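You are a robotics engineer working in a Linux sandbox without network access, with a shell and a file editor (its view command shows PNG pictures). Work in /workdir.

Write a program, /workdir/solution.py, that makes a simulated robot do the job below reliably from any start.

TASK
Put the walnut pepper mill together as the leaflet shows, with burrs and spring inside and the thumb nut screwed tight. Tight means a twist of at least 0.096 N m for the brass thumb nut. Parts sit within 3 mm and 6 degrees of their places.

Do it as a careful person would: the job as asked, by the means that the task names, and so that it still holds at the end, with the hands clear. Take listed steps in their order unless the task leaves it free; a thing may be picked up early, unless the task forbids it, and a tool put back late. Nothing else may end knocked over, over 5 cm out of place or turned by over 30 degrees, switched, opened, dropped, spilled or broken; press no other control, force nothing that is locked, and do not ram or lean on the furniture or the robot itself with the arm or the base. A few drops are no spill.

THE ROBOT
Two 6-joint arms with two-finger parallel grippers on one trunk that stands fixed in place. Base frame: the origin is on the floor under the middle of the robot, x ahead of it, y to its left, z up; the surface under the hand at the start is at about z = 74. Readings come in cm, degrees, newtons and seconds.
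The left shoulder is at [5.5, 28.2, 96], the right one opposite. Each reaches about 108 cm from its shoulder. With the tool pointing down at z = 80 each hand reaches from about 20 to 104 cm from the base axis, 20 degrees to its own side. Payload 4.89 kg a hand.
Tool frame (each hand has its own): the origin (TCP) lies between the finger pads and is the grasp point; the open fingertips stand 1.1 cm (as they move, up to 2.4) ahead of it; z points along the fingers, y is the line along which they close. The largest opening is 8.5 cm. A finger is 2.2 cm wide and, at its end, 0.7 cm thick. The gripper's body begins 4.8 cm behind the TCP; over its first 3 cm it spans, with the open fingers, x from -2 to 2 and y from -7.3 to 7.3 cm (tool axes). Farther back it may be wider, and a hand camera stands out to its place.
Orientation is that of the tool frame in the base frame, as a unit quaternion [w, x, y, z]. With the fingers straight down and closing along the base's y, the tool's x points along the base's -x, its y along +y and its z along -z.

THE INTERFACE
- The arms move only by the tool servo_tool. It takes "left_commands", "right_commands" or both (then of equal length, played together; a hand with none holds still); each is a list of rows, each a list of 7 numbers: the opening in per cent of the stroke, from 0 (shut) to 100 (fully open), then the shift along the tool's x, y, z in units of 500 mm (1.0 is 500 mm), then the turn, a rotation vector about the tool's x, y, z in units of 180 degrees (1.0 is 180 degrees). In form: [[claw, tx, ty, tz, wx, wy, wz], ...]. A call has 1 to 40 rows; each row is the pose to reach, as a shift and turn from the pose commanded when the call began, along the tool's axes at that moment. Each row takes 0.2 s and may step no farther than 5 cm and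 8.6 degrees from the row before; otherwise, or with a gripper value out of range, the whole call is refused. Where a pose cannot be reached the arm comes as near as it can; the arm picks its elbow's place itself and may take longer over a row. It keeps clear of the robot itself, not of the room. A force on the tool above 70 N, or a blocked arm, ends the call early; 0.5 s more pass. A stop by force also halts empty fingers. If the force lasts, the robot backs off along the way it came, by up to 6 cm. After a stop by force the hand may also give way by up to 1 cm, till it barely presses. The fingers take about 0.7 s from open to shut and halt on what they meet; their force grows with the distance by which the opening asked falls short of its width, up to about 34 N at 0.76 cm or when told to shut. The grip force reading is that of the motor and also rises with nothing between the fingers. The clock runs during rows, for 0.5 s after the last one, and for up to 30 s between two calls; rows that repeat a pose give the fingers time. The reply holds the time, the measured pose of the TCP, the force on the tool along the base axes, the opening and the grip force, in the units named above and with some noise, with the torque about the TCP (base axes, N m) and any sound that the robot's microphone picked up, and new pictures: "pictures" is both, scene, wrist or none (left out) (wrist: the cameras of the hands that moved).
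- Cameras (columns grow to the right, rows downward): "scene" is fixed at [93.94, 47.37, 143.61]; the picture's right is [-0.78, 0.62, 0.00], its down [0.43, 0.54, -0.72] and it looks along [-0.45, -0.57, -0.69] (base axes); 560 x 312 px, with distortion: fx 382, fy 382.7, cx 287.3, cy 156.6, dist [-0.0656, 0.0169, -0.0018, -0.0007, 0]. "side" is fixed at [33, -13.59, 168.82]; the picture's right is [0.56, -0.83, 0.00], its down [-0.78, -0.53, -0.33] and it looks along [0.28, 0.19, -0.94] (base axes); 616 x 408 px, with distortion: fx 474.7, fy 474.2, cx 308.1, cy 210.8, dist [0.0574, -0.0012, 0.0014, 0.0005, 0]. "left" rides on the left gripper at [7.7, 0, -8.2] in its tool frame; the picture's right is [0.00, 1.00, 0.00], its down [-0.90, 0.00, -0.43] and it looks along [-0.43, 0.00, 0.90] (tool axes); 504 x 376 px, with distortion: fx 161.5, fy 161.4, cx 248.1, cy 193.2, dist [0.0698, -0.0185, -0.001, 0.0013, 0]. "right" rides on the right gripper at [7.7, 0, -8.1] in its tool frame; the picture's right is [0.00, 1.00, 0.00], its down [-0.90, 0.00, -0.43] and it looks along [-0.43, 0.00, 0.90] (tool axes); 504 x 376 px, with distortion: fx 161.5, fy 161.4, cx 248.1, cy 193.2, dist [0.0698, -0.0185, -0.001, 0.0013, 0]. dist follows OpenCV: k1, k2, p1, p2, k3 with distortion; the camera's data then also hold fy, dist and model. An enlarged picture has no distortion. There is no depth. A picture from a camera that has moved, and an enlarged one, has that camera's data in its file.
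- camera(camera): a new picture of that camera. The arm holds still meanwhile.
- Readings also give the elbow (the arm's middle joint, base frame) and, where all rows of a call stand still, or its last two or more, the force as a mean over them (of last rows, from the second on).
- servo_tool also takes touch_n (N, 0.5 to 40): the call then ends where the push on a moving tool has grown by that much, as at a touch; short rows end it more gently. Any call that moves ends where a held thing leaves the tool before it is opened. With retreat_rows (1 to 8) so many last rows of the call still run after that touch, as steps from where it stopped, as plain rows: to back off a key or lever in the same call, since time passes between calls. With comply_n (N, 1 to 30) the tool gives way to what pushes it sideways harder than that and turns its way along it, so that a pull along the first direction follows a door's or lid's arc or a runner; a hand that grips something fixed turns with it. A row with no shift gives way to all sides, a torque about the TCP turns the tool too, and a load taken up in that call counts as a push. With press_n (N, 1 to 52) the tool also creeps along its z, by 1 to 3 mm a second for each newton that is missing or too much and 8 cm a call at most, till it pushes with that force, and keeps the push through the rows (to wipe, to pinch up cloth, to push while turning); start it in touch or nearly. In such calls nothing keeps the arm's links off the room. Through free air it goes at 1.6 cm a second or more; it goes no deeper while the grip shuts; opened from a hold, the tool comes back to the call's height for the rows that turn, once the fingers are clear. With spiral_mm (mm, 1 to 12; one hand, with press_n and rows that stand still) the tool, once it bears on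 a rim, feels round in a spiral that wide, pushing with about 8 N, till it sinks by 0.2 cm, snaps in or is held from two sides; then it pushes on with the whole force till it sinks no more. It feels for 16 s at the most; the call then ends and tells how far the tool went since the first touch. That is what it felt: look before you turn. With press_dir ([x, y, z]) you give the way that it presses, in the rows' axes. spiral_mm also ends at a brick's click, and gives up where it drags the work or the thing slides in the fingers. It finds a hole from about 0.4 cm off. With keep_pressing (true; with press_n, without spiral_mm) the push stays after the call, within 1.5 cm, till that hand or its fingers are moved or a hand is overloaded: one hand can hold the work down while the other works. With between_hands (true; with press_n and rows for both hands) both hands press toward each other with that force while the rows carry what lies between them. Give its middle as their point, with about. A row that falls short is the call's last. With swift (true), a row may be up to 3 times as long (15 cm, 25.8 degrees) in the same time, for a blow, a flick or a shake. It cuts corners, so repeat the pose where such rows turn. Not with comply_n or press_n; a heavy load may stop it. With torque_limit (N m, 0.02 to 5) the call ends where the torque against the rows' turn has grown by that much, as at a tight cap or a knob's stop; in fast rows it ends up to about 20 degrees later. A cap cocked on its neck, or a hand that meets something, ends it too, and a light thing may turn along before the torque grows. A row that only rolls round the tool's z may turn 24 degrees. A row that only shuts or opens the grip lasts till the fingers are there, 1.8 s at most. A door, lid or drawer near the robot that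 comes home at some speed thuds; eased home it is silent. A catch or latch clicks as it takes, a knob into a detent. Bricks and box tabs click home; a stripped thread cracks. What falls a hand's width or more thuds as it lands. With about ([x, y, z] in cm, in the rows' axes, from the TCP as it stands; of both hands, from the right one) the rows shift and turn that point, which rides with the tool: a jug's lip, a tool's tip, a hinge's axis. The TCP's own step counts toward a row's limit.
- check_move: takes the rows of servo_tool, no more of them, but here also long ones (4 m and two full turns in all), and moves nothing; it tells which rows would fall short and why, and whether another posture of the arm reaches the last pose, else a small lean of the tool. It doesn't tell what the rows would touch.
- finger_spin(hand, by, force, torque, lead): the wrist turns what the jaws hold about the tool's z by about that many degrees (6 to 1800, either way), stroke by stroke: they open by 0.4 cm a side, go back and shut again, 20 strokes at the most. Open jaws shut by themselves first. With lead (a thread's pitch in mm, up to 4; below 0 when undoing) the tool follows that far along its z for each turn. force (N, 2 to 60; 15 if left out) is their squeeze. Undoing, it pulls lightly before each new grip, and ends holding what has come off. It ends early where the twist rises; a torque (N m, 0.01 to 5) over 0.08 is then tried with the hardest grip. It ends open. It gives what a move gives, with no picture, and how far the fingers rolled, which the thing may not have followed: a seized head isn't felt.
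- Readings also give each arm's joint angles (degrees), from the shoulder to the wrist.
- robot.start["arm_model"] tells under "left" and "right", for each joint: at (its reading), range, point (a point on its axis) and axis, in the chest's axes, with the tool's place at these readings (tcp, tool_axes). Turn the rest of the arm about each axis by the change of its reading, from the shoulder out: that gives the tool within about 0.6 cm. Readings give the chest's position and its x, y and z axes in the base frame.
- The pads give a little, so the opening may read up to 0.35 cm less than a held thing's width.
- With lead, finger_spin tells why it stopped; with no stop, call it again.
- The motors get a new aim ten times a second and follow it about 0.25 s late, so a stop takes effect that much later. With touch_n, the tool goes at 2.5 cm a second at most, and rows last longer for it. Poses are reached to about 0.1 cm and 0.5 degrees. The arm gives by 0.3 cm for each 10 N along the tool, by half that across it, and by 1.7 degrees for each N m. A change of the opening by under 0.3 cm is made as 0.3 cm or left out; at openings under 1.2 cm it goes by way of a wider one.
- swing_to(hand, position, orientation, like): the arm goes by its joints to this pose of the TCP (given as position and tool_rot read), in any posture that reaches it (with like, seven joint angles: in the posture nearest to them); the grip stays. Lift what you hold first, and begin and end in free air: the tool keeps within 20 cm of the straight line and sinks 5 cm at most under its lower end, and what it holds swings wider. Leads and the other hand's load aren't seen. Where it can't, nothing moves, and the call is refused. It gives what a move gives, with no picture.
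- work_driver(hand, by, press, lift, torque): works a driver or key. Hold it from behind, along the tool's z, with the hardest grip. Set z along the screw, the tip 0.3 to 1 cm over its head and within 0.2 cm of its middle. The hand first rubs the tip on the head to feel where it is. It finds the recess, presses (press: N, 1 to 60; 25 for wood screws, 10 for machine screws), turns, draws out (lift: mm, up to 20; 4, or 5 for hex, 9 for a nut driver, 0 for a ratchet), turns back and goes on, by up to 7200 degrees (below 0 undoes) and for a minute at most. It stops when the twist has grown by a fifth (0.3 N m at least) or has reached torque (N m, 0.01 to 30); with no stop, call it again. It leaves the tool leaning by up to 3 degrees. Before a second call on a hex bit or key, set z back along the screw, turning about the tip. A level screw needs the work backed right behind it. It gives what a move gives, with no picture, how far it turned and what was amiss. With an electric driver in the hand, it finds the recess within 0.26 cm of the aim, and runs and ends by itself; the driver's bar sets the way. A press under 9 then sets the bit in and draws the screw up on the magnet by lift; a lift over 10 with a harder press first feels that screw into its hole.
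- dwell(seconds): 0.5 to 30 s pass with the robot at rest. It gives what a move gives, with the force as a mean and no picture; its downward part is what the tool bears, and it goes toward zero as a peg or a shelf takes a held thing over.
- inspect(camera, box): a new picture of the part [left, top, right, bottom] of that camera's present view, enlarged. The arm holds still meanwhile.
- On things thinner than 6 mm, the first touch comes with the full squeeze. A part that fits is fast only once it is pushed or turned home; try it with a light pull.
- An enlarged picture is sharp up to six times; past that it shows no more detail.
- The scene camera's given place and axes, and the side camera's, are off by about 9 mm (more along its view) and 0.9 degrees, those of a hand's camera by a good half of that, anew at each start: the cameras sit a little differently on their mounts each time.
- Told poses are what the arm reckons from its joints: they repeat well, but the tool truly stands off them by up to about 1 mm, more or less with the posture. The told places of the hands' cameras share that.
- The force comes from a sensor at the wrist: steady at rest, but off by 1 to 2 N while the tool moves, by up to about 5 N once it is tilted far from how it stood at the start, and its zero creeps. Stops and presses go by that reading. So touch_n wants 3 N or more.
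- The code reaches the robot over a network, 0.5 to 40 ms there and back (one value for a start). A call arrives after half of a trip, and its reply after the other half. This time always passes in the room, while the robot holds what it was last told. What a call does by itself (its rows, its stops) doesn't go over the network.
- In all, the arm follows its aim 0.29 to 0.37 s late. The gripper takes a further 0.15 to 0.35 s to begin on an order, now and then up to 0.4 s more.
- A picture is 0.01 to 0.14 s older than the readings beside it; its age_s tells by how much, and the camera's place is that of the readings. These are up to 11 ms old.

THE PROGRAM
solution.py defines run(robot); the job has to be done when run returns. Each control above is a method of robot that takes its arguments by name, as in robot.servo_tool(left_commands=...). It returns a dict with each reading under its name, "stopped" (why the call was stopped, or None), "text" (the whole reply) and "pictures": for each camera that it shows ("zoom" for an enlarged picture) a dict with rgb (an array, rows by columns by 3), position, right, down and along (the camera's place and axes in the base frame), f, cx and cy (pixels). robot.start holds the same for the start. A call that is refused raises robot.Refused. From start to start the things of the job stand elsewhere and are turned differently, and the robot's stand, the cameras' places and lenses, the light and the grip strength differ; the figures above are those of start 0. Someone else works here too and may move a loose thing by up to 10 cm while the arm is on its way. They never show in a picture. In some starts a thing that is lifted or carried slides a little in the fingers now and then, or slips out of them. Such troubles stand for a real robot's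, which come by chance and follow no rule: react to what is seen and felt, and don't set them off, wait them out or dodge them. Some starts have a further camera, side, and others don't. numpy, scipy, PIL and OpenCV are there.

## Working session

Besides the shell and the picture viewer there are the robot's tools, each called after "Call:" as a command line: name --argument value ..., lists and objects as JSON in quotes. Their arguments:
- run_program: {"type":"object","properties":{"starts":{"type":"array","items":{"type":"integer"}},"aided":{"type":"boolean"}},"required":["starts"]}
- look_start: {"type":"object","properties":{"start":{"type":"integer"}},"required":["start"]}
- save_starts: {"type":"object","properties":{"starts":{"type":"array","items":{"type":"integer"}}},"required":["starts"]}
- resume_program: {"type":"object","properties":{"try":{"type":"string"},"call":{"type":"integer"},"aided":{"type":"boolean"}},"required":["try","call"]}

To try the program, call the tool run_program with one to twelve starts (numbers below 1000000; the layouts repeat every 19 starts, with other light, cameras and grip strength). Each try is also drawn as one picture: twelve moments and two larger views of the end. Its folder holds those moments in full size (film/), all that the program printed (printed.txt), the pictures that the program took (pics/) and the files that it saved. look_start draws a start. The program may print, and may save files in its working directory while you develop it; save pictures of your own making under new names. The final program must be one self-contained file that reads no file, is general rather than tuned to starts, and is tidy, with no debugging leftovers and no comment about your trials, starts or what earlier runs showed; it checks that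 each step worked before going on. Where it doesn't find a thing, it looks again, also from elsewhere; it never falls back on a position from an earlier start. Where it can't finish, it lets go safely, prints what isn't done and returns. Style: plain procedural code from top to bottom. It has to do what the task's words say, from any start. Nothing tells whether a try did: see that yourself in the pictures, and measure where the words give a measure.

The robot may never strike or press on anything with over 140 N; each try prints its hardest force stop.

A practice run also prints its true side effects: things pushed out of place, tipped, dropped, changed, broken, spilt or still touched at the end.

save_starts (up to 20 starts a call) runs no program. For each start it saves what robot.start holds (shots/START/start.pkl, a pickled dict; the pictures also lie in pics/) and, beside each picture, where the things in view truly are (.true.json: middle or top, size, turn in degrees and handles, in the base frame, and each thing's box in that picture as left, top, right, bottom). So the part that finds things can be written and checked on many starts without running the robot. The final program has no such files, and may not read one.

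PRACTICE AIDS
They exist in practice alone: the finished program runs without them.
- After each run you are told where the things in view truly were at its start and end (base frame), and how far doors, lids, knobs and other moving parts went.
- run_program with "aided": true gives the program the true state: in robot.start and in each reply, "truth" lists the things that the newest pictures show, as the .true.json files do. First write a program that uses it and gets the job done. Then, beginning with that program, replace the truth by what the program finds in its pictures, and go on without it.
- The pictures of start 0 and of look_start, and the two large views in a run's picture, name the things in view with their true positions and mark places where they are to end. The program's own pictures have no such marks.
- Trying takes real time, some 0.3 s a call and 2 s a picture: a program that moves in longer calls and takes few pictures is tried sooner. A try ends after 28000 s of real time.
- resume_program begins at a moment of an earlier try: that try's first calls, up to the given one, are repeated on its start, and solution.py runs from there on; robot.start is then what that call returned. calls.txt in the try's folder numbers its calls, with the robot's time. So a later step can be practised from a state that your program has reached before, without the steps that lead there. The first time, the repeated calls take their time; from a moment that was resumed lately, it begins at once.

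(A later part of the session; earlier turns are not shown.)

```bash
cd /workdir/dev && ls -la && wc -l p[0-9]_*.py && cat mk.sh && cat p0_head.py p1_models.py
```

```text
total 324
drwxr-xr-x 3 agent agent  4096 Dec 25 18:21 .
drwxr-xr-x 7 agent agent  4096 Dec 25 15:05 ..
-rw-r--r-- 1 agent agent  2314 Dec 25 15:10 ba.py
-rw-r--r-- 1 agent agent  1129 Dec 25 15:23 cals.pkl
-rw-r--r-- 1 agent agent  3397 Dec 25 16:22 ck_embed.py
-rw-r--r-- 1 agent agent  3381 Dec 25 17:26 dbg.py
-rw-r--r-- 1 agent agent  4523 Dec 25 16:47 dv.py
-rw-r--r-- 1 agent agent  1245 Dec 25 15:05 e1.py
-rw-r--r-- 1 agent agent  1826 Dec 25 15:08 e2.py
-rw-r--r-- 1 agent agent  1239 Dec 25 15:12 e3.py
-rw-r--r-- 1 agent agent  2451 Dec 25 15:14 e4.py
-rw-r--r-- 1 agent agent  1040 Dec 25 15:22 e5.py
-rw-r--r-- 1 agent agent  1129 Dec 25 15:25 fcals.pkl
-rw-r--r-- 1 agent agent  2569 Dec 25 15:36 fitshape.py
-rwxr-xr-x 1 agent agent   354 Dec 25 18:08 lg.sh
-rw-r--r-- 1 agent agent  2996 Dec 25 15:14 lib0.py
-rw-r--r-- 1 agent agent     0 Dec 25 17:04 log.txt
-rw-r--r-- 1 agent agent  1539 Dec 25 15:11 meas.py
-rwxr-xr-x 1 agent agent    55 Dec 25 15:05 mk.sh
-rw-r--r-- 1 agent agent   582 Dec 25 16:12 mkres.py
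drwxr-xr-x 2 agent agent  4096 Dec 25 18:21 old1
-rw-r--r-- 1 agent agent  2328 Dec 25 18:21 p0_head.py
-rw-r--r-- 1 agent agent  8107 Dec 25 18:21 p1_models.py
-rw-r--r-- 1 agent agent  8364 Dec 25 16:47 p2_fit.py
-rw-r--r-- 1 agent agent 13215 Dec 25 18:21 p3_arm.py
-rw-r--r-- 1 agent agent  7943 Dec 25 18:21 p4_look.py
-rw-r--r-- 1 agent agent 14391 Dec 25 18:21 p5_survey.py
-rw-r--r-- 1 agent agent 10904 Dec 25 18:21 p6_handle.py
-rw-r--r-- 1 agent agent 14077 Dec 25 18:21 p7_work.py
-rw-r--r-- 1 agent agent  3881 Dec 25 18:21 p8_main.py
-rw-r--r-- 1 agent agent  1901 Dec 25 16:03 r1.py
-rw-r--r-- 1 agent agent  1370 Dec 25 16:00 r2.py
-rw-r--r-- 1 agent agent  1152 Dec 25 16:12 r3.py
-rw-r--r-- 1 agent agent   908 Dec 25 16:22 r4.py
-rw-r--r-- 1 agent agent   539 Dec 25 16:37 r5.py
-rw-r--r-- 1 agent agent  1598 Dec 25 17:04 r6.py
-rw-r--r-- 1 agent agent   140 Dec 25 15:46 sf.py
-rw-r--r-- 1 agent agent   725 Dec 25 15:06 sheet.py
-rw-r--r-- 1 agent agent   547 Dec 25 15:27 t1.py
-rw-r--r-- 1 agent agent   552 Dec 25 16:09 t10.py
-rw-r--r-- 1 agent agent   955 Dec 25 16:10 t11.py
-rw-r--r-- 1 agent agent   820 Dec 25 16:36 t12.py
-rw-r--r-- 1 agent agent   606 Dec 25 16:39 t13.py
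-rw-r--r-- 1 agent agent   484 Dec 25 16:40 t14.py
-rw-r--r-- 1 agent agent  1242 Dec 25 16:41 t15.py
-rw-r--r-- 1 agent agent  1102 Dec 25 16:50 t16.py
-rw-r--r-- 1 agent agent   638 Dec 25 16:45 t17.py
-rw-r--r-- 1 agent agent   339 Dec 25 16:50 t18.py
-rw-r--r-- 1 agent agent   848 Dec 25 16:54 t19.py
-rw-r--r-- 1 agent agent   780 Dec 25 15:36 t2.py
-rw-r--r-- 1 agent agent  1388 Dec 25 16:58 t20.py
-rw-r--r-- 1 agent agent   344 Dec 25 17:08 t21.py
-rw-r--r-- 1 agent agent   178 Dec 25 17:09 t22.py
-rw-r--r-- 1 agent agent  1861 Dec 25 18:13 t23.py
-rw-r--r-- 1 agent agent  1023 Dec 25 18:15 t24.py
-rw-r--r-- 1 agent agent  1158 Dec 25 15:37 t3.py
-rw-r--r-- 1 agent agent   525 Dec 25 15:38 t4.py
-rw-r--r-- 1 agent agent  2039 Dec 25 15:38 t5.py
-rw-r--r-- 1 agent agent  2056 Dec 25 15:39 t6.py
-rw-r--r-- 1 agent agent   588 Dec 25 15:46 t7.py
-rw-r--r-- 1 agent agent  1620 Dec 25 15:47 t8.py
-rw-r--r-- 1 agent agent  1151 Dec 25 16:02 t9.py
-rw-r--r-- 1 agent agent  1289 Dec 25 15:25 t_cal.py
-rw-r--r-- 1 agent agent  1135 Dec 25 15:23 t_fin.py
-rw-r--r-- 1 agent agent  1088 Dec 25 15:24 t_fin2.py
   93 p0_head.py
  141 p1_models.py
  170 p2_fit.py
  276 p3_arm.py
  148 p4_look.py
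  250 p5_survey.py
  194 p6_handle.py
  315 p7_work.py
  106 p8_main.py
 1693 total
#!/bin/bash
cd /workdir/dev; cat "$@" > ../solution.py
"""Put the walnut pepper mill together.

Lengths are in cm, angles in degrees, poses are 4 x 4 matrices.  A part's own
frame has its origin in the middle of its underside and z along its bore.
"""
import itertools

import cv2
import numpy as np
from scipy.spatial.transform import Rotation

UP = np.array([0.0, 0.0, 1.0])
FINGERS_DOWN = np.diag([1.0, -1.0, -1.0])
HANDS = ("left", "right")
OTHER = dict(left="right", right="left")


class Trouble(Exception):
    """A step that could not be done."""


# ---------------------------------------------------------------- poses

def turn(vector):
    return cv2.Rodrigues(np.radians(np.asarray(vector, float)))[0]


def turn_vector(rot):
    return np.degrees(Rotation.from_matrix(rot).as_rotvec())


def frame(position=(0, 0, 0), rot=np.eye(3)):
    pose = np.eye(4)
    pose[:3, :3] = rot
    pose[:3, 3] = position
    return pose


def inverse(pose):
    return frame(-pose[:3, :3].T @ pose[:3, 3], pose[:3, :3].T)


def place(pose, points):
    return np.asarray(points, float) @ pose[:3, :3].T + pose[:3, 3]


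def shifted(pose, by):
    return frame(by) @ pose


def turned(pose, vector, pivot):
    return frame(pivot, turn(vector)) @ frame(-np.asarray(pivot, float)) @ pose


def unit(v):
    v = np.asarray(v, float)
    return v / np.maximum(np.linalg.norm(v, axis=-1, keepdims=True), 1e-9)


def angle(a, b):
    return np.degrees(np.arccos(np.clip(unit(a) @ unit(b), -1, 1)))


def wrap(value, period=360.0):
    return (value + period / 2) % period - period / 2


def level(heading):
    return np.array([np.cos(np.radians(heading)), np.sin(np.radians(heading)), 0.0])


def heading_of(v):
    return np.degrees(np.arctan2(v[1], v[0]))


def lattice(reach, step):
    axes = [np.arange(-int(r / step), int(r / step) + 1) * step for r in reach]
    return np.stack(np.meshgrid(*axes, indexing="ij"), -1).reshape(-1, 3)


def swing(a, b):
    """The shortest rotation that takes direction a to direction b."""
    axis = np.cross(unit(a), unit(b))
    if np.linalg.norm(axis) < 1e-6:
        axis = np.cross(a, [0.6, 0.8, 0.01])
    return turn(unit(axis) * angle(a, b))


def tool_rot(heading, lean=0.0):
    """Fingers down, the camera's side toward heading, leaning so that the camera rises."""
    return turn([0, 0, heading]) @ turn([0, -lean, 0]) @ FINGERS_DOWN


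# ---------------------------------------------------------------- shapes

def oblong(x, y, corners=(0.0, 0.0)):
    """A rectangle with these half sides as (angles, radii); corners rounds its two ends in y."""
    points = []
    for k, (sx, sy) in enumerate(((1, 1), (-1, 1), (-1, -1), (1, -1))):
        r = corners[k // 2]
        arc = (k + np.linspace(0, 1, 6 if r else 1)) * np.pi / 2
        points += list(np.c_[sx * (x - r) + r * np.cos(arc), sy * (y - r) + r * np.sin(arc)])
    x, y = np.transpose(points)
    return np.arctan2(y, x) % (2 * np.pi), np.hypot(x, y)


CIRCLE = np.arange(48) * np.pi / 24, np.ones(48)
SQUARE = oblong(1, 1)


def body(profile, section=CIRCLE, at=(0, 0, 0), twist=0.0):
    """A section scaled along z by a profile of (radius, height) pairs."""
    angles, radii = section
    corners = np.c_[radii * np.cos(angles), radii * np.sin(angles)]
    sides = np.roll(corners, -1, 0) - corners
    outward = unit(sides[:, ::-1] * [1, -1])
    fine = np.radians(np.arange(720) / 2)
    k = (np.searchsorted(angles, fine, "right") - 1) % len(angles)
    reach = (corners[k] * outward[k]).sum(1) / (outward[k] * np.c_[np.cos(fine), np.sin(fine)]).sum(1)
    return dict(profile=np.array(profile, float), section=section, reach=reach, at=np.array(at, float), twist=twist)


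def within(shape, points, margin):
    p = points - shape["at"]
    radius, height = shape["profile"].T
    limit = np.interp(p[..., 2], height, radius)
    if shape["section"] is not CIRCLE:
        bearing = np.degrees(np.arctan2(p[..., 1], p[..., 0])) - shape["twist"] * p[..., 2]
        limit = limit * shape["reach"][np.int32(bearing * 2 + 1440.5) % 720]
    return (np.hypot(p[..., 0], p[..., 1]) < limit + margin) & \
        (p[..., 2] > height[0] - margin) & (p[..., 2] < height[-1] + margin)


def solid_at(model, points, margin=0.025):
    inside = np.zeros(points.shape[:-1], bool)
    for outer, bore in model["solids"]:
        here = within(outer, points, -margin)
        inside |= here if bore is None else here & ~within(bore, points, margin)
    return inside


def body_edges(shape, hollow, spacing):
    """Rows of (point, tangent, the two faces' normals, length, sharp) along a body's mesh edges."""
    angles, radii = shape["section"]
    rings = np.array([np.c_[r * radii * np.cos(angles + np.radians(shape["twist"] * z)),
                            r * radii * np.sin(angles + np.radians(shape["twist"] * z)), np.full(len(radii), z)]
                      for r, z in shape["profile"]]) + shape["at"]
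    ahead = np.roll(rings, -1, 1)
    faces = unit(np.cross(ahead[1:] - rings[:-1], rings[1:] - ahead[:-1])) * (-1 if hollow else 1)
    cap = np.tile(UP, (1, len(radii), 1))
    capped = np.concatenate([-cap, faces, cap])
    rows = []
    for a, b, n1, n2, limit in ((rings, ahead, capped[:-1], capped[1:], 0.85),
                                (rings[:-1], rings[1:], faces, np.roll(faces, 1, 1), 0.3)):
        for p, q, u, v in zip(*(x.reshape(-1, 3) for x in (a, b, n1, n2))):
            length = np.linalg.norm(q - p)
            count = int(length / spacing) + 1
            rows += [np.r_[p + (q - p) * (k + 0.5) / count, unit(q - p), u, v, length / count, u @ v < limit]
                     for k in range(count)]
    return np.array(rows)


def make_model(solids, spacing=0.2, around=()):
    """Solids are (outer, bore) pairs of bodies; those around them hide edges but show none."""
    edges = np.concatenate([body_edges(shape, k == 1, spacing)
                            for pair in solids for k, shape in enumerate(pair) if shape is not None])
    points = edges[:, :3]
    low, high = points.min(0), points.max(0)
    model = dict(solids=[*solids, *around], edges=edges, middle=(low + high) / 2, half=(high - low) / 2,
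                 size=np.linalg.norm(high - low),
                 skin=points[np.unique(np.round(points / 0.5), axis=0, return_index=True)[1]])
    filling = model["middle"] + lattice(model["half"], max(0.15, model["size"] / 40))
    return dict(model, core=filling[solid_at(model, filling, 0)])


def raised(solids, height):
    return [tuple(shape and dict(shape, at=shape["at"] + height * UP) for shape in pair) for pair in solids]


SHOULDER, SHAFT_TOP, KNOB = 13.82, 14.8, (4.9, 0, 0)
FLUTES = np.arange(60) * np.pi / 30, 1 + 0.075 * np.cos(np.arange(60) * np.pi / 3)
SOLIDS = {
    "foot": [(body([(2.72, 0), (2.8, 0.08), (2.8, 1.32), (2.72, 1.4)]), None),
             (body([(2.1, 1.4), (2.1, 2.4)]), body([(1.67, 1.4), (1.67, 2.3), (1.76, 2.4)])),
             (body([(0.242, 1.4), (0.242, SHOULDER)], SQUARE), None),
             (body([(0.246, SHOULDER), (0.246, 14.64), (0.158, SHAFT_TOP)]), None)],
    "cone": [(body([(0.94, 0), (0.93, 0.3), (0.92, 0.6), (0.9, 0.85), (0.82, 1.1), (0.74, 1.35), (0.658, 1.6)],
                   FLUTES, twist=-14.3), body([(0.295, 0), (0.295, 1.6)], SQUARE))],
    "ring": [(body([(1.52, 0), (1.6, 0.08), (1.6, 1.73), (1.54, 1.8)]),
              body([(1.2, 0), (1.09, 0.12), (1.09, 1.62), (1.28, 1.8)]))],
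    "spring": [(body([(0.625, 0.05), (0.625, 2.35)]), body([(0.525, 0.05), (0.525, 2.35)]))],
    "barrel": [(body([(2.79, 0), (2.8, 1.12), (2.63, 1.53), (2.68, 2.1), (2.18, 5.17), (2.43, 7.38), (2.59, 8.0),
                      (2.59, 8.8)]),
                body([(2.26, 0), (2.2, 0.1), (2.2, 1.05), (1.7, 1.06), (1.7, 8.7), (1.79, 8.8)]))],
    "disc": [(body([(1.55, 0), (1.64, 0.08), (1.64, 0.6)]), body([(0.57, 0), (0.425, 0.15), (0.425, 0.6)])),
             (body([(2.44, 0.6), (2.5, 0.66), (2.5, 0.89), (2.45, 0.95)]), body([(0.425, 0.6), (0.425, 0.95)]))],
    "head": [(body([(2.4, 0), (2.64, 0.5), (2.61, 1.66), (2.17, 2.34), (2.03, 2.5)]),
              body([(0.58, 0), (0.41, 0.15), (0.41, 2.5)]))],
    "crank": [(body([(0.89, 0), (0.89, 0.75), (0.85, 0.79)]), body([(0.295, 0), (0.295, 0.79)], SQUARE)),
              (body([(1, 0), (1, 0.33)], oblong(2.37, 0.42), at=(3.07, 0, 0)), None),
              (body([(0.47, 0.33), (0.66, 0.85), (0.73, 1.3), (0.69, 1.65), (0.4, 2.2)], at=KNOB), None)],
    "nut": [(body([(0.91, 0), (1.0, 0.08), (1.0, 1.1), (0.975, 1.13), (0.96, 1.3), (0.89, 1.48), (0.72, 1.66),
                   (0.52, 1.79), (0.25, 1.88), (0.01, 1.92)]), body([(0.42, 0), (0.285, 0.14), (0.285, 1.2)]))],
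}
MODELS = {name: make_model(solids) for name, solids in SOLIDS.items()}
PAD = oblong(1.095, 1.875, (0.49, 0))
PADS = make_model([(body([(1, a), (1, b)], PAD, at=(0, -0.72, 0)), None)
                   for a, b in ((4.27, 4.43), (4.43, 4.935), (-4.43, -4.27), (-4.935, -4.43))], 0.1)
PADS_IN_TOOL = frame(rot=turn([90, 0, 0]))

# The parts in the leaflet's order; "mill" is the foot with all that is on it so far.  For each: the height of its
# seat over the foot's underside, its width where it is gripped, how far down the fingertips come on it, where it
# is gripped when it doesn't stand, the leans of the hand that let the shaft pass, and its tilts when toppled.
ORDER = ("cone", "ring", "spring", "barrel", "disc", "head", "crank", "nut")
SEAT = dict(cone=1.4, ring=1.4, spring=3.0, barrel=1.4, disc=9.6, head=10.55, crank=13.05, nut=13.85)
WIDTH = dict(mill=5.6, cone=2.0, ring=3.2, spring=1.3, barrel=5.2, disc=5.0, head=5.25, crank=1.78, nut=2.0)
LOWEST = dict(mill=0.3, cone=0.25, ring=0.3, spring=0.9, barrel=7.4, disc=0.3, head=0.5, crank=0.15, nut=0.3)
WAIST = dict(mill=0.9, cone=0.6, ring=0.9, spring=1.2, barrel=4.6, disc=0.75, head=1.15, crank=0.4, nut=0.7)
LEANS = dict(cone=(27.5, 50), ring=(27.5, 50), spring=(27.5, 50), barrel=(0,), disc=(0, 27.5), head=(0, 27.5),
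             crank=(27.5, 0), nut=(0,))
TOPPLED = dict(mill=(100,), cone=(92, 109), ring=(90,), spring=(90,), barrel=(91,), head=(90,), nut=(90,))
KEYED, KEY_PLAY = ("cone", "crank"), 14.5
PITCH_MM, TIGHT = 0.8, 0.096


def mill_model(done):
    return make_model(SOLIDS["foot"] + [pair for name in done for pair in raised(SOLIDS[name], SEAT[name])])


def grip_width(name, held):
    """How wide a part is between the fingers: across its bore, or from end to end."""
    return 2 * MODELS[name]["half"][2] if abs(held[1, 2]) > 0.8 else WIDTH[name]
```

```bash
cd /workdir/dev && cat p2_fit.py p3_arm.py
```

```text
# ---------------------------------------------------------------- matching shapes to pictures

def make_view(rgb, pose, f, cx, cy, blocks=()):
    """A pinhole picture with its colour gradients; blocks are boxes that hide what is behind them."""
    image = cv2.GaussianBlur(np.float32(rgb), (0, 0), 1.1)
    gx, gy = (cv2.Sobel(image, cv2.CV_32F, *d, scale=0.125) for d in ((1, 0), (0, 1)))
    xx, xy, yy = (gx * gx).sum(2), (gx * gy).sum(2), (gy * gy).sum(2)
    floor = max(2.5 * np.sqrt(np.percentile(xx + yy, 40)), 2.0)
    return dict(rgb=rgb, image=image, tensor=np.dstack([xx, xy, yy]), floor=floor, pose=pose, f=f,
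                centre=np.array([cx, cy]), blocks=blocks, maps={})


def project(view, points):
    p = (np.asarray(points, float) - view["pose"][:3, 3]) @ view["pose"][:3, :3]
    depth = np.maximum(p[..., 2:], 0.5)
    return view["centre"] + view["f"] * p[..., :2] / depth, depth[..., 0]


def ray(view, pixels):
    flat = (np.asarray(pixels, float) - view["centre"]) / view["f"]
    return np.concatenate([flat, np.ones_like(flat[..., :1])], -1) @ view["pose"][:3, :3].T


def sample(image, pixels):
    return cv2.remap(image, np.float32(pixels), None, cv2.INTER_LINEAR)


def blocked(view, points):
    hidden = np.zeros(len(points), bool)
    for to_box, half in view["blocks"]:
        start = place(to_box, view["pose"][:3, 3])
        step = place(to_box, points) - start + 1e-9
        a, b = (-half - start) / step, (half - start) / step
        enter, leave = np.minimum(a, b).max(1), np.maximum(a, b).min(1)
        hidden |= (enter < leave) & (enter < 0.995) & (leave > 0)
    return hidden


def outline(model, pose, view):
    """The edges that a model shows in a view: points, pixels, pixel normals and lengths in cm."""
    eye = place(inverse(pose), view["pose"][:3, 3])
    edges = model["edges"]
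    look = eye - edges[:, :3]
    a, b = (look * edges[:, 6:9]).sum(1), (look * edges[:, 9:12]).sum(1)
    edges = edges[(a * b < 0) | ((edges[:, 13] > 0) & (a > 0))]
    look = unit(eye - edges[:, :3])
    steps = 0.05 + model["size"] * np.linspace(0, 1, 22) ** 2
    edges = edges[~solid_at(model, edges[:, None, :3] + look[:, None] * steps[:, None]).any(1)]
    points = place(pose, edges[:, :3])
    pixels, depth = project(view, points)
    along = (project(view, points + 0.01 * edges[:, 3:6] @ pose[:3, :3].T)[0] - pixels) * 100
    length = edges[:, 12] * np.linalg.norm(along, axis=1) * depth / view["f"]
    keep = (pixels > 3).all(1) & (pixels < np.array(view["image"].shape[1::-1]) - 4).all(1) & ~blocked(view, points)
    return points[keep], pixels[keep], unit(along[keep])[:, ::-1] * [1, -1], length[keep]


def nearest_edges(view, pixels, normals, spread):
    """For each outline point: how far along its normal the picture has an edge, and how sure that is."""
    reach = int(2.5 * spread) + 2
    offsets = np.arange(-reach, reach + 1.0)
    tensor = sample(view["tensor"], pixels[:, None] + normals[:, None] * offsets[:, None])
    nx, ny = normals[:, :1], normals[:, 1:]
    across = np.maximum(tensor[..., 0] * nx * nx + 2 * tensor[..., 1] * nx * ny + tensor[..., 2] * ny * ny, 0)
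    total = tensor[..., 0] + tensor[..., 2] + 1e-6
    strength = np.sqrt(across)
    sure = (across / total) ** 4 * across / (across + view["floor"] ** 2)
    left, middle, right = strength[:, :-2], strength[:, 1:-1], strength[:, 2:]
    peak = (middle > left) & (middle >= right)
    where = offsets[1:-1] + 0.5 * (left - right) / np.minimum(left + right - 2 * middle, -1e-6) * peak
    worth = peak * sure[:, 1:-1] * np.exp(-0.5 * (where / spread) ** 2)
    best = np.argmax(worth * middle ** 0.3, 1)
    rows = np.arange(len(best))
    return where[rows, best], worth[rows, best]


def refine(pairs, pose, loose, spreads=(6, 4, 3, 2, 2, 1.5, 1.5)):
    """Move a pose till the model's edges lie on those of the pictures.

    pairs are (model, view); loose gives how far the pose may be off along and about x, y and z.
    """
    pivot = pairs[0][0]["middle"]
    moved = np.zeros(6)
    stiffness = np.diag(1 / np.r_[loose[:3], np.radians(loose[3:])] ** 2)
    for spread in spreads:
        centre = place(pose, pivot)
        normal, right = stiffness.copy(), -stiffness @ moved
        for model, view in pairs:
            points, pixels, normals, length = outline(model, pose, view)
            if len(points) < 3:
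                continue
            gap, worth = nearest_edges(view, pixels, normals, spread)
            depth = project(view, points)[1][:, None]
            slope = (normals * (pixels - view["centre"])).sum(1, keepdims=True)
            push = np.c_[view["f"] * normals, -slope] / depth @ view["pose"][:3, :3].T
            rows = np.c_[push, np.cross(points - centre, push)]
            weight = worth * length * view["f"] / depth[:, 0] / 12 / spread ** 2
            normal += rows.T @ (rows * weight[:, None])
            right += rows.T @ (gap * weight)
        step = np.linalg.solve(normal, right)
        moved += step
        pose = shifted(turned(pose, np.degrees(step[3:]), centre), step[:3])
    return pose


def support(pairs, pose, spread=1.5):
    """How much of the outline the pictures bear out: (cm borne out, cm in all)."""
    found = total = 0.0
    for model, view in pairs:
        _, pixels, normals, length = outline(model, pose, view)
        if len(pixels) >= 3:
            found += nearest_edges(view, pixels, normals, spread)[1] @ length
            total += length.sum()
    return found, max(total, 1e-6)


def edge_field(view, blur):
    """The picture's thinned edges as doubled directions, smeared over blur pixels."""
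    blur = round(1.3 ** round(np.log(max(blur, 0.9)) / np.log(1.3)), 2)
    maps = view["maps"]
    if 0 not in maps:
        xx, xy, yy = np.moveaxis(view["tensor"], 2, 0)
        total = xx + yy
        across = 0.5 * np.arctan2(2 * xy, xx - yy)
        step = np.dstack([np.cos(across), np.sin(across)])
        here = np.dstack(np.meshgrid(np.arange(xx.shape[1]), np.arange(xx.shape[0])))
        thin = (total >= sample(total, here + step)) & (total > sample(total, here - step))
        strong = thin * total / (total + view["floor"] ** 2) ** 2
        maps[0] = np.float32(np.dstack([(xx - yy) * strong, 2 * xy * strong]))
    if blur not in maps:
        field = cv2.GaussianBlur(maps[0], (0, 0), blur) * np.float32(2.5 * blur)
        maps[blur] = field / np.maximum(np.linalg.norm(field, axis=2, keepdims=True), 1)
    return maps[blur]


def scan(pairs, pose, shifts, step, count=120):
    """The outline's match at each of many shifts of a pose: (cm borne out for each, cm in all)."""
    found, total = np.zeros(len(shifts)), 1e-6
    for model, view in pairs:
        points, _, normals, length = outline(model, pose, view)
        if len(points) < 3:
            continue
        pick = np.searchsorted(np.cumsum(length), (np.arange(count) + 0.5) / count * length.sum())
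        nx, ny = np.float32(normals[pick].T)
        rot, eye = view["pose"][:3, :3], view["pose"][:3, 3]
        local, moves = np.float32((points[pick] - eye) @ rot), np.float32(shifts @ rot)
        field = edge_field(view, 0.55 * step * view["f"] / local[:, 2].mean())
        for first in range(0, len(shifts), 8000):
            x, y, z = (moves[first:first + 8000, k, None] + local[:, k] for k in range(3))
            seen = cv2.remap(field, x / z * np.float32(view["f"]) + np.float32(view["centre"][0]),
                             y / z * np.float32(view["f"]) + np.float32(view["centre"][1]), cv2.INTER_LINEAR)
            found[first:first + 8000] += (seen[..., 0] @ (nx * nx - ny * ny) + seen[..., 1] @ (2 * nx * ny)) \
                * length.sum() / count
        total += length.sum()
    return found, total


def settle(pairs, poses, shifts, step, loose, keep=4):
    """The best fit from several starting poses, each tried at all shifts: (pose, share borne out)."""
    starts = []
    for pose in poses:
        found, total = scan(pairs, pose, shifts, step)
        starts.append((found.max() - 0.2 * total, shifted(pose, shifts[found.argmax()])))
    fits = []
    for _, pose in sorted(starts, key=lambda s: -s[0])[:keep]:
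        pose = refine(pairs, pose, loose)
        found, total = support(pairs, pose)
        fits.append((found - 0.3 * total, pose, found / total))
    return max(fits, key=lambda s: s[0])[1:]


# ---------------------------------------------------------------- the arms and the room they need

STROKE = 8.5
PAD_CORNER = 0.49
BOARD, BOARD_CORNER = np.array([14.0, 28.0, 1.2]), 2.0
LEAFLET_GAP, LEAFLET_SLOPE, LEAFLET_DEPTH = 1.4, 0.48, 13.0
CORNERS = lattice([1, 1, 1], 1)


def camera_of(picture):
    u, _, v = np.linalg.svd(np.transpose([picture["right"], picture["down"], picture["along"]]))
    return frame(picture["position"], u @ v)


def tool_of(reply, hand):
    w, x, y, z = reply[hand + "_tool_rot"]
    return frame(reply[hand + "_position"], Rotation.from_quat([x, y, z, w]).as_matrix())


def make_arm(start, hand):
    model = start["arm_model"][hand]
    chest = frame(start["chest position"], np.transpose(start["chest axes"]))
    base, _, _, elbow, forearm, knuckle, _ = place(chest, model["point"])
    across = chest[:3, :3] @ model["axis"][1]
    tool, picture = tool_of(start, hand), start["pictures"][hand]
    wrist = place(tool, place(inverse(tool), knuckle) * UP)
    return dict(pose=tool, aim=tool, width=start[hand + "_grip_width"], opening=STROKE, load=None,
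                steadies=False, screwing=False, base=base, offset=(wrist - base) @ across, side=1 if hand == "left" else -1,
                bones=np.linalg.norm([elbow - base, forearm - elbow, wrist - knuckle, wrist - tool[:3, 3]], axis=1),
                size=np.array(picture["rgb"].shape[1::-1]), f=picture["f"], dist=picture["dist"],
                centre=np.array([picture["cx"], picture["cy"]]))


def posture(arm, tool, leeway=0):
    """Where the joints lie for a tool pose, and the wrist's roll; None where it is out of reach."""
    upper, lower, link, hand = arm["bones"]
    wrist = tool[:3, 3] - hand * tool[:3, 2]
    out = wrist - arm["base"]
    if np.hypot(*out[:2]) < 30 or wrist[0] < 26 - leeway / 4:
        return None
    across = level(heading_of(out) - np.degrees(np.arcsin(arm["offset"] / np.hypot(*out[:2]))) + 90)
    back = unit(np.cross(across, tool[:3, 2]))
    knuckle = wrist + link * back
    span = knuckle - arm["offset"] * across - arm["base"]
    length = np.linalg.norm(span)
    roll = np.degrees(np.arctan2(back @ tool[:3, 1], back @ tool[:3, 0]))
    to_forearm = -np.sign(arm["offset"]) * across @ tool[:3, 2]
    if not 22 < length < upper + lower - 2 + leeway / 4 or abs(roll) > 166 + leeway or \
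            not -0.92 - leeway / 400 < to_forearm < 0.72 + leeway / 400:
        return None
    bend = np.degrees(np.arccos((upper ** 2 + length ** 2 - lower ** 2) / (2 * upper * length)))
    elbow = arm["base"] + turn(-bend * across) @ span * upper / length
    return dict(joints=[wrist, knuckle, arm["base"] + span, elbow], roll=roll, stretch=length / (upper + lower))


def fingertip(width):
    return 1.12 + 1.28 * np.sqrt(max(0.0, 1 - (width / STROKE) ** 2))


def gripper_boxes(tool, width):
    """The gripper as boxes: (pose, half sides, what a cm of room beside it is worth)."""
    tip, inner = fingertip(width), width / 2
    finger = [(0.75, 0, 0.67, -3.75, 0), (1.1, 0, 0.67, -3.75, -0.3), (1.1, 0.67, 1.3, -4.5, -0.7),
              (1.1, 1.3, 2.6, -5, -3.2), (1.9, 0.2, 7.3 - inner, -4.8 - tip, -4.3)]
    spans = [((-x, side * (inner + y0), tip + z0), (x, side * (inner + y1), tip + z1), 1.0)
             for side in (-1, 1) for x, y0, y1, z0, z1 in finger]
    spans += [((-2, -7.3, -9), (2, 7.3, -4.8), 1.0), ((-3.75, -3.75, -31), (3.75, 3.75, -8.5), 0.7),
              ((-5.4, -1.7, -11.8), (-3, 1.7, -8), 0.7), ((3.7, -2, -12), (7.2, 2, -10.3), 0.7)]
    boxes = [(tool @ frame(np.add(a, b) / 2), np.abs(np.subtract(a, b)) / 2, worth) for a, b, worth in spans]
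    return boxes + [(tool @ frame([8.03, 0, -9.68], turn([0, -25.5, 0])), np.array([1.15, 2.3, 1.4]), 0.8)]


def link_boxes(joints):
    boxes = []
    for a, b, radius in zip(joints, joints[1:], (4.6, 5.5, 6.0)):
        half = np.array([radius, radius, np.linalg.norm(b - a) / 2 + radius])
        boxes.append((frame((a + b) / 2, swing(UP, b - a)), half, 0.4))
    return boxes


def points_on(boxes):
    grids = [np.meshgrid(*(np.linspace(-h, h, 2 + int(h / 2)) for h in half)) for _, half, _ in boxes]
    return np.concatenate([place(box[0], np.reshape(grid, (3, -1)).T) for box, grid in zip(boxes, grids)])


def load_box(arm, tool):
    if arm["load"] is None:
        return []
    name, held = arm["load"]
    return [(tool @ held @ frame(MODELS[name]["middle"]), MODELS[name]["half"], 1.0)]


def on_board(cell, points, margin=0.0):
    over = np.abs(place(inverse(cell["board"]), points)[..., :2]) - BOARD[:2] + BOARD_CORNER
    return np.linalg.norm(np.maximum(over, 0), axis=-1) + np.minimum(over.max(-1), 0) < BOARD_CORNER + margin


def ground(cell, points, margin=0.0):
    return cell["board"][2, 3] - BOARD[2] * ~on_board(cell, points, margin)


def at_rest(cell, name, pose):
    """A part's pose, raised or lowered till it touches the board or the table."""
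    points = place(pose, MODELS[name]["edges"][:, :3])
    return shifted(pose, (ground(cell, points, -0.3) - points[:, 2]).max() * UP)


def board_rim(cell, depth):
    x, y = np.linspace(-1, 1, 70), np.linspace(-1, 1, 140)
    rim = np.concatenate([np.c_[x, 0 * x + s] for s in (-1, 1)] + [np.c_[0 * y + s, y] for s in (-1, 1)])
    return place(cell["board"], np.c_[rim * BOARD[:2], np.full(len(rim), -depth)])


def obstacles(cell, hand, without=(), other_arm=True):
    """Points on all that a hand has to keep clear of, with a weight for each."""
    groups = [(board_rim(cell, 0.7), 1.0), (board_rim(cell, 0), 8.0)]
    groups += [(place(pose, MODELS[name]["skin"]), 1.0) for name, pose in cell["parts"].items() if name not in without]
    if other_arm:
        arm = cell["arms"][OTHER[hand]]
        stance = posture(arm, arm["pose"], 8)
        boxes = gripper_boxes(arm["pose"], arm["width"]) + (link_boxes(stance["joints"]) if stance else [])
        groups.append((points_on(boxes), 0.6))
    return np.concatenate([g[0] for g in groups]), np.concatenate([np.full(len(g[0]), g[1]) for g in groups])


def clearance(cell, boxes, things):
    """The least room between boxes and the things, the table and the leaflet behind the board."""
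    points, weights = things
    least = 3.0
    for pose, half, worth in boxes:
        near = np.abs(points - pose[:3, 3]).max(1) < np.linalg.norm(half) + 3
        if near.any():
            over = np.abs((points[near] - pose[:3, 3]) @ pose[:3, :3]) - half
            gaps = np.linalg.norm(np.maximum(over, 0), axis=1) + np.minimum(over.max(1), 0)
            least = min(least, worth * (gaps * weights[near]).min())
    corners = np.array([place(pose, CORNERS * half) for pose, half, _ in boxes])
    worth = np.array([[box[2]] for box in boxes])
    x, _, z = np.moveaxis(place(inverse(cell["board"]), corners), -1, 0)
    leaflet = BOARD[0] + LEAFLET_GAP + np.minimum(LEAFLET_SLOPE * (z + BOARD[2]), LEAFLET_DEPTH) - x
    floor = (corners[..., 2] - ground(cell, corners, 0.15)) * np.where(worth == 1, 8, 1)
    return min(least, (worth * np.minimum(leaflet, floor)).min())


def room_at(cell, hand, tool, width, things, loaded=False, leeway=0):
    """The room that a whole arm has at a tool pose; far below zero where it can't get there."""
    arm = cell["arms"][hand]
    stance = posture(arm, tool, leeway)
    if stance is None:
        return -9.0
    boxes = gripper_boxes(tool, width) + link_boxes(stance["joints"])
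    return clearance(cell, boxes + (load_box(arm, tool) if loaded else []), things)


# ---------------------------------------------------------------- moving

def control(cell, name, **arguments):
    try:
        reply = getattr(cell["robot"], name)(**arguments)
    except cell["robot"].Refused as refusal:
        raise Trouble("%s was refused: %s" % (name, refusal))
    for hand, arm in cell["arms"].items():
        if hand + "_position" in reply:
            arm["pose"], arm["width"] = tool_of(reply, hand), reply[hand + "_grip_width"]
    return reply


def lose(cell, name, last_seen, why="is not where it should be"):
    """Note that a part has to be looked for again."""
    cell["missing"][name] = np.array(last_seen)
    return Trouble("the %s %s" % (name, why))


def notice_slips(cell):
    for arm in cell["arms"].values():
        if arm["load"] and arm["width"] < 0.6:
            (name, held), arm["load"], arm["screwing"] = arm["load"], None, False
            raise lose(cell, name, (arm["pose"] @ held)[:3, 3], "has slipped out of the fingers")


def servo(cell, hand, poses, opening=None, **options):
    """Take the tool through these poses; tells whether it was stopped or fell short."""
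    arm = cell["arms"][hand]
    if opening is not None:
        arm["opening"] = float(np.clip(opening, 0, STROKE))
    while True:
        steps = [inverse(arm["aim"]) @ pose for pose in poses[:40]]
        wide = [k for k, step in enumerate(steps) if np.linalg.norm(turn_vector(step[:3, :3])) > 140]
        steps = steps[:wide[0]] if wide else steps
        rows = [[100 * arm["opening"] / STROKE, *map(float, np.r_[step[:3, 3] / 50, turn_vector(step[:3, :3]) / 180])]
                for step in steps]
        reply = control(cell, "servo_tool", **{hand + "_commands": rows}, **options)
        arm["aim"], poses = poses[len(rows) - 1], poses[len(rows):]
        stopped = bool(reply["stopped"]) or "out of reach" in reply["text"]
        if stopped:
            arm["aim"] = arm["pose"]
        notice_slips(cell)
        if stopped or not poses:
            return stopped


def glide(start, goal, step=3.5, detour=0.0):
    """Evenly spaced poses from start to goal; the hand turns about the vertical and leans as it goes."""
    ends = []
    for pose in (start, goal):
        lean = swing(-UP, pose[:3, 2])
        heading = heading_of(lean.T @ pose[:3, 0])
        ends.append(np.r_[pose[:3, 3], heading, turn([0, 0, -heading]) @ turn_vector(lean)])
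    change = ends[1] - ends[0]
    change[3] = wrap(change[3])
    change[3] -= detour * np.sign(change[3])
    count = int(max(np.linalg.norm(change[:3]) / step, np.hypot(change[3], 1.3 * np.linalg.norm(change[4:])) / 6.5)) + 1
    return [frame(s[:3], turn([0, 0, s[3]]) @ turn(s[4:]) @ FINGERS_DOWN)
            for s in ends[0] + np.arange(1, count + 1)[:, None] / count * change]


def move(cell, hand, goal, step=3.5, opening=None, **options):
    """Go straight to a pose and settle there; tells whether something stopped the move."""
    poses = glide(cell["arms"][hand]["aim"], goal, step)
    return servo(cell, hand, poses + [goal], opening, **options)


def set_jaws(cell, hand, opening):
    servo(cell, hand, [cell["arms"][hand]["aim"]] * 3, opening)


def lifted(pose, height):
    return shifted(pose, max(0.0, height - pose[2, 3]) * UP)


def safe_height(cell, hand, tool):
    """The tool height at which gripper and load pass over the shaft."""
    arm = cell["arms"][hand]
    boxes = gripper_boxes(tool, 0) + load_box(arm, tool)
    hangs = tool[2, 3] - min(place(pose, CORNERS * half)[:, 2].min() for pose, half, _ in boxes)
    return cell["board"][2, 3] + SHAFT_TOP + 2 + hangs


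def rise(cell, hand):
    arm = cell["arms"][hand]
    height = safe_height(cell, hand, arm["aim"])
    if arm["aim"][2, 3] < height - 0.1 and move(cell, hand, lifted(arm["aim"], height), 1.5):
        raise Trouble("the %s hand was stopped on its way up" % hand)


def travel(cell, hand, goal, opening=None):
    """Go up, across and, feeling the way, down to a pose in free air, on a way that is checked first."""
    arm = cell["arms"][hand]
    start, things = arm["aim"], obstacles(cell, hand)
    width = max(arm["width"], opening or 0)
    lowest = max(safe_height(cell, hand, start), safe_height(cell, hand, goal))
    inward = [-8 * level(heading_of(pose[:3, 3] - arm["base"])) for pose in (start, goal)]
    for extra, draw_in, detour in itertools.product((0, 7), (0, 1), (0, 360)):
        up, over = lifted(start, lowest + extra), lifted(goal, lowest + extra)
        first, second = shifted(up, draw_in * inward[0]), shifted(over, draw_in * inward[1])
        across = glide(up, first)[:3 * draw_in] + glide(first, second, detour=detour) + glide(second, over)
        down = glide(over, goal, 1.0)
        stances = [posture(arm, pose, 4) for pose in across + down]
        if None in stances or np.abs(np.diff([stance["roll"] for stance in stances])).max() > 90:
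            continue
        needed = min(0.1, room_at(cell, hand, up, width, things, True, 4) - 0.05)
        if all(room_at(cell, hand, pose, width, things, True, 4) > needed for pose in across + down):
            if up[2, 3] > start[2, 3] + 0.1 and servo(cell, hand, glide(start, up, 1.5)) or \
                    servo(cell, hand, across, opening) or \
                    over[2, 3] > goal[2, 3] + 0.05 and servo(cell, hand, down + [goal], touch_n=10):
                raise Trouble("the %s hand was stopped on its way" % hand)
            return
    raise Trouble("the %s hand has no free way" % hand)


def park(cell, hand):
    arm = cell["arms"][hand]
    rest = frame([46, 46 * arm["side"], cell["board"][2, 3] + 30], tool_rot(180))
    if np.linalg.norm(arm["pose"][:3, 3] - rest[:3, 3]) > 2 and not arm["steadies"]:
        travel(cell, hand, rest)
```

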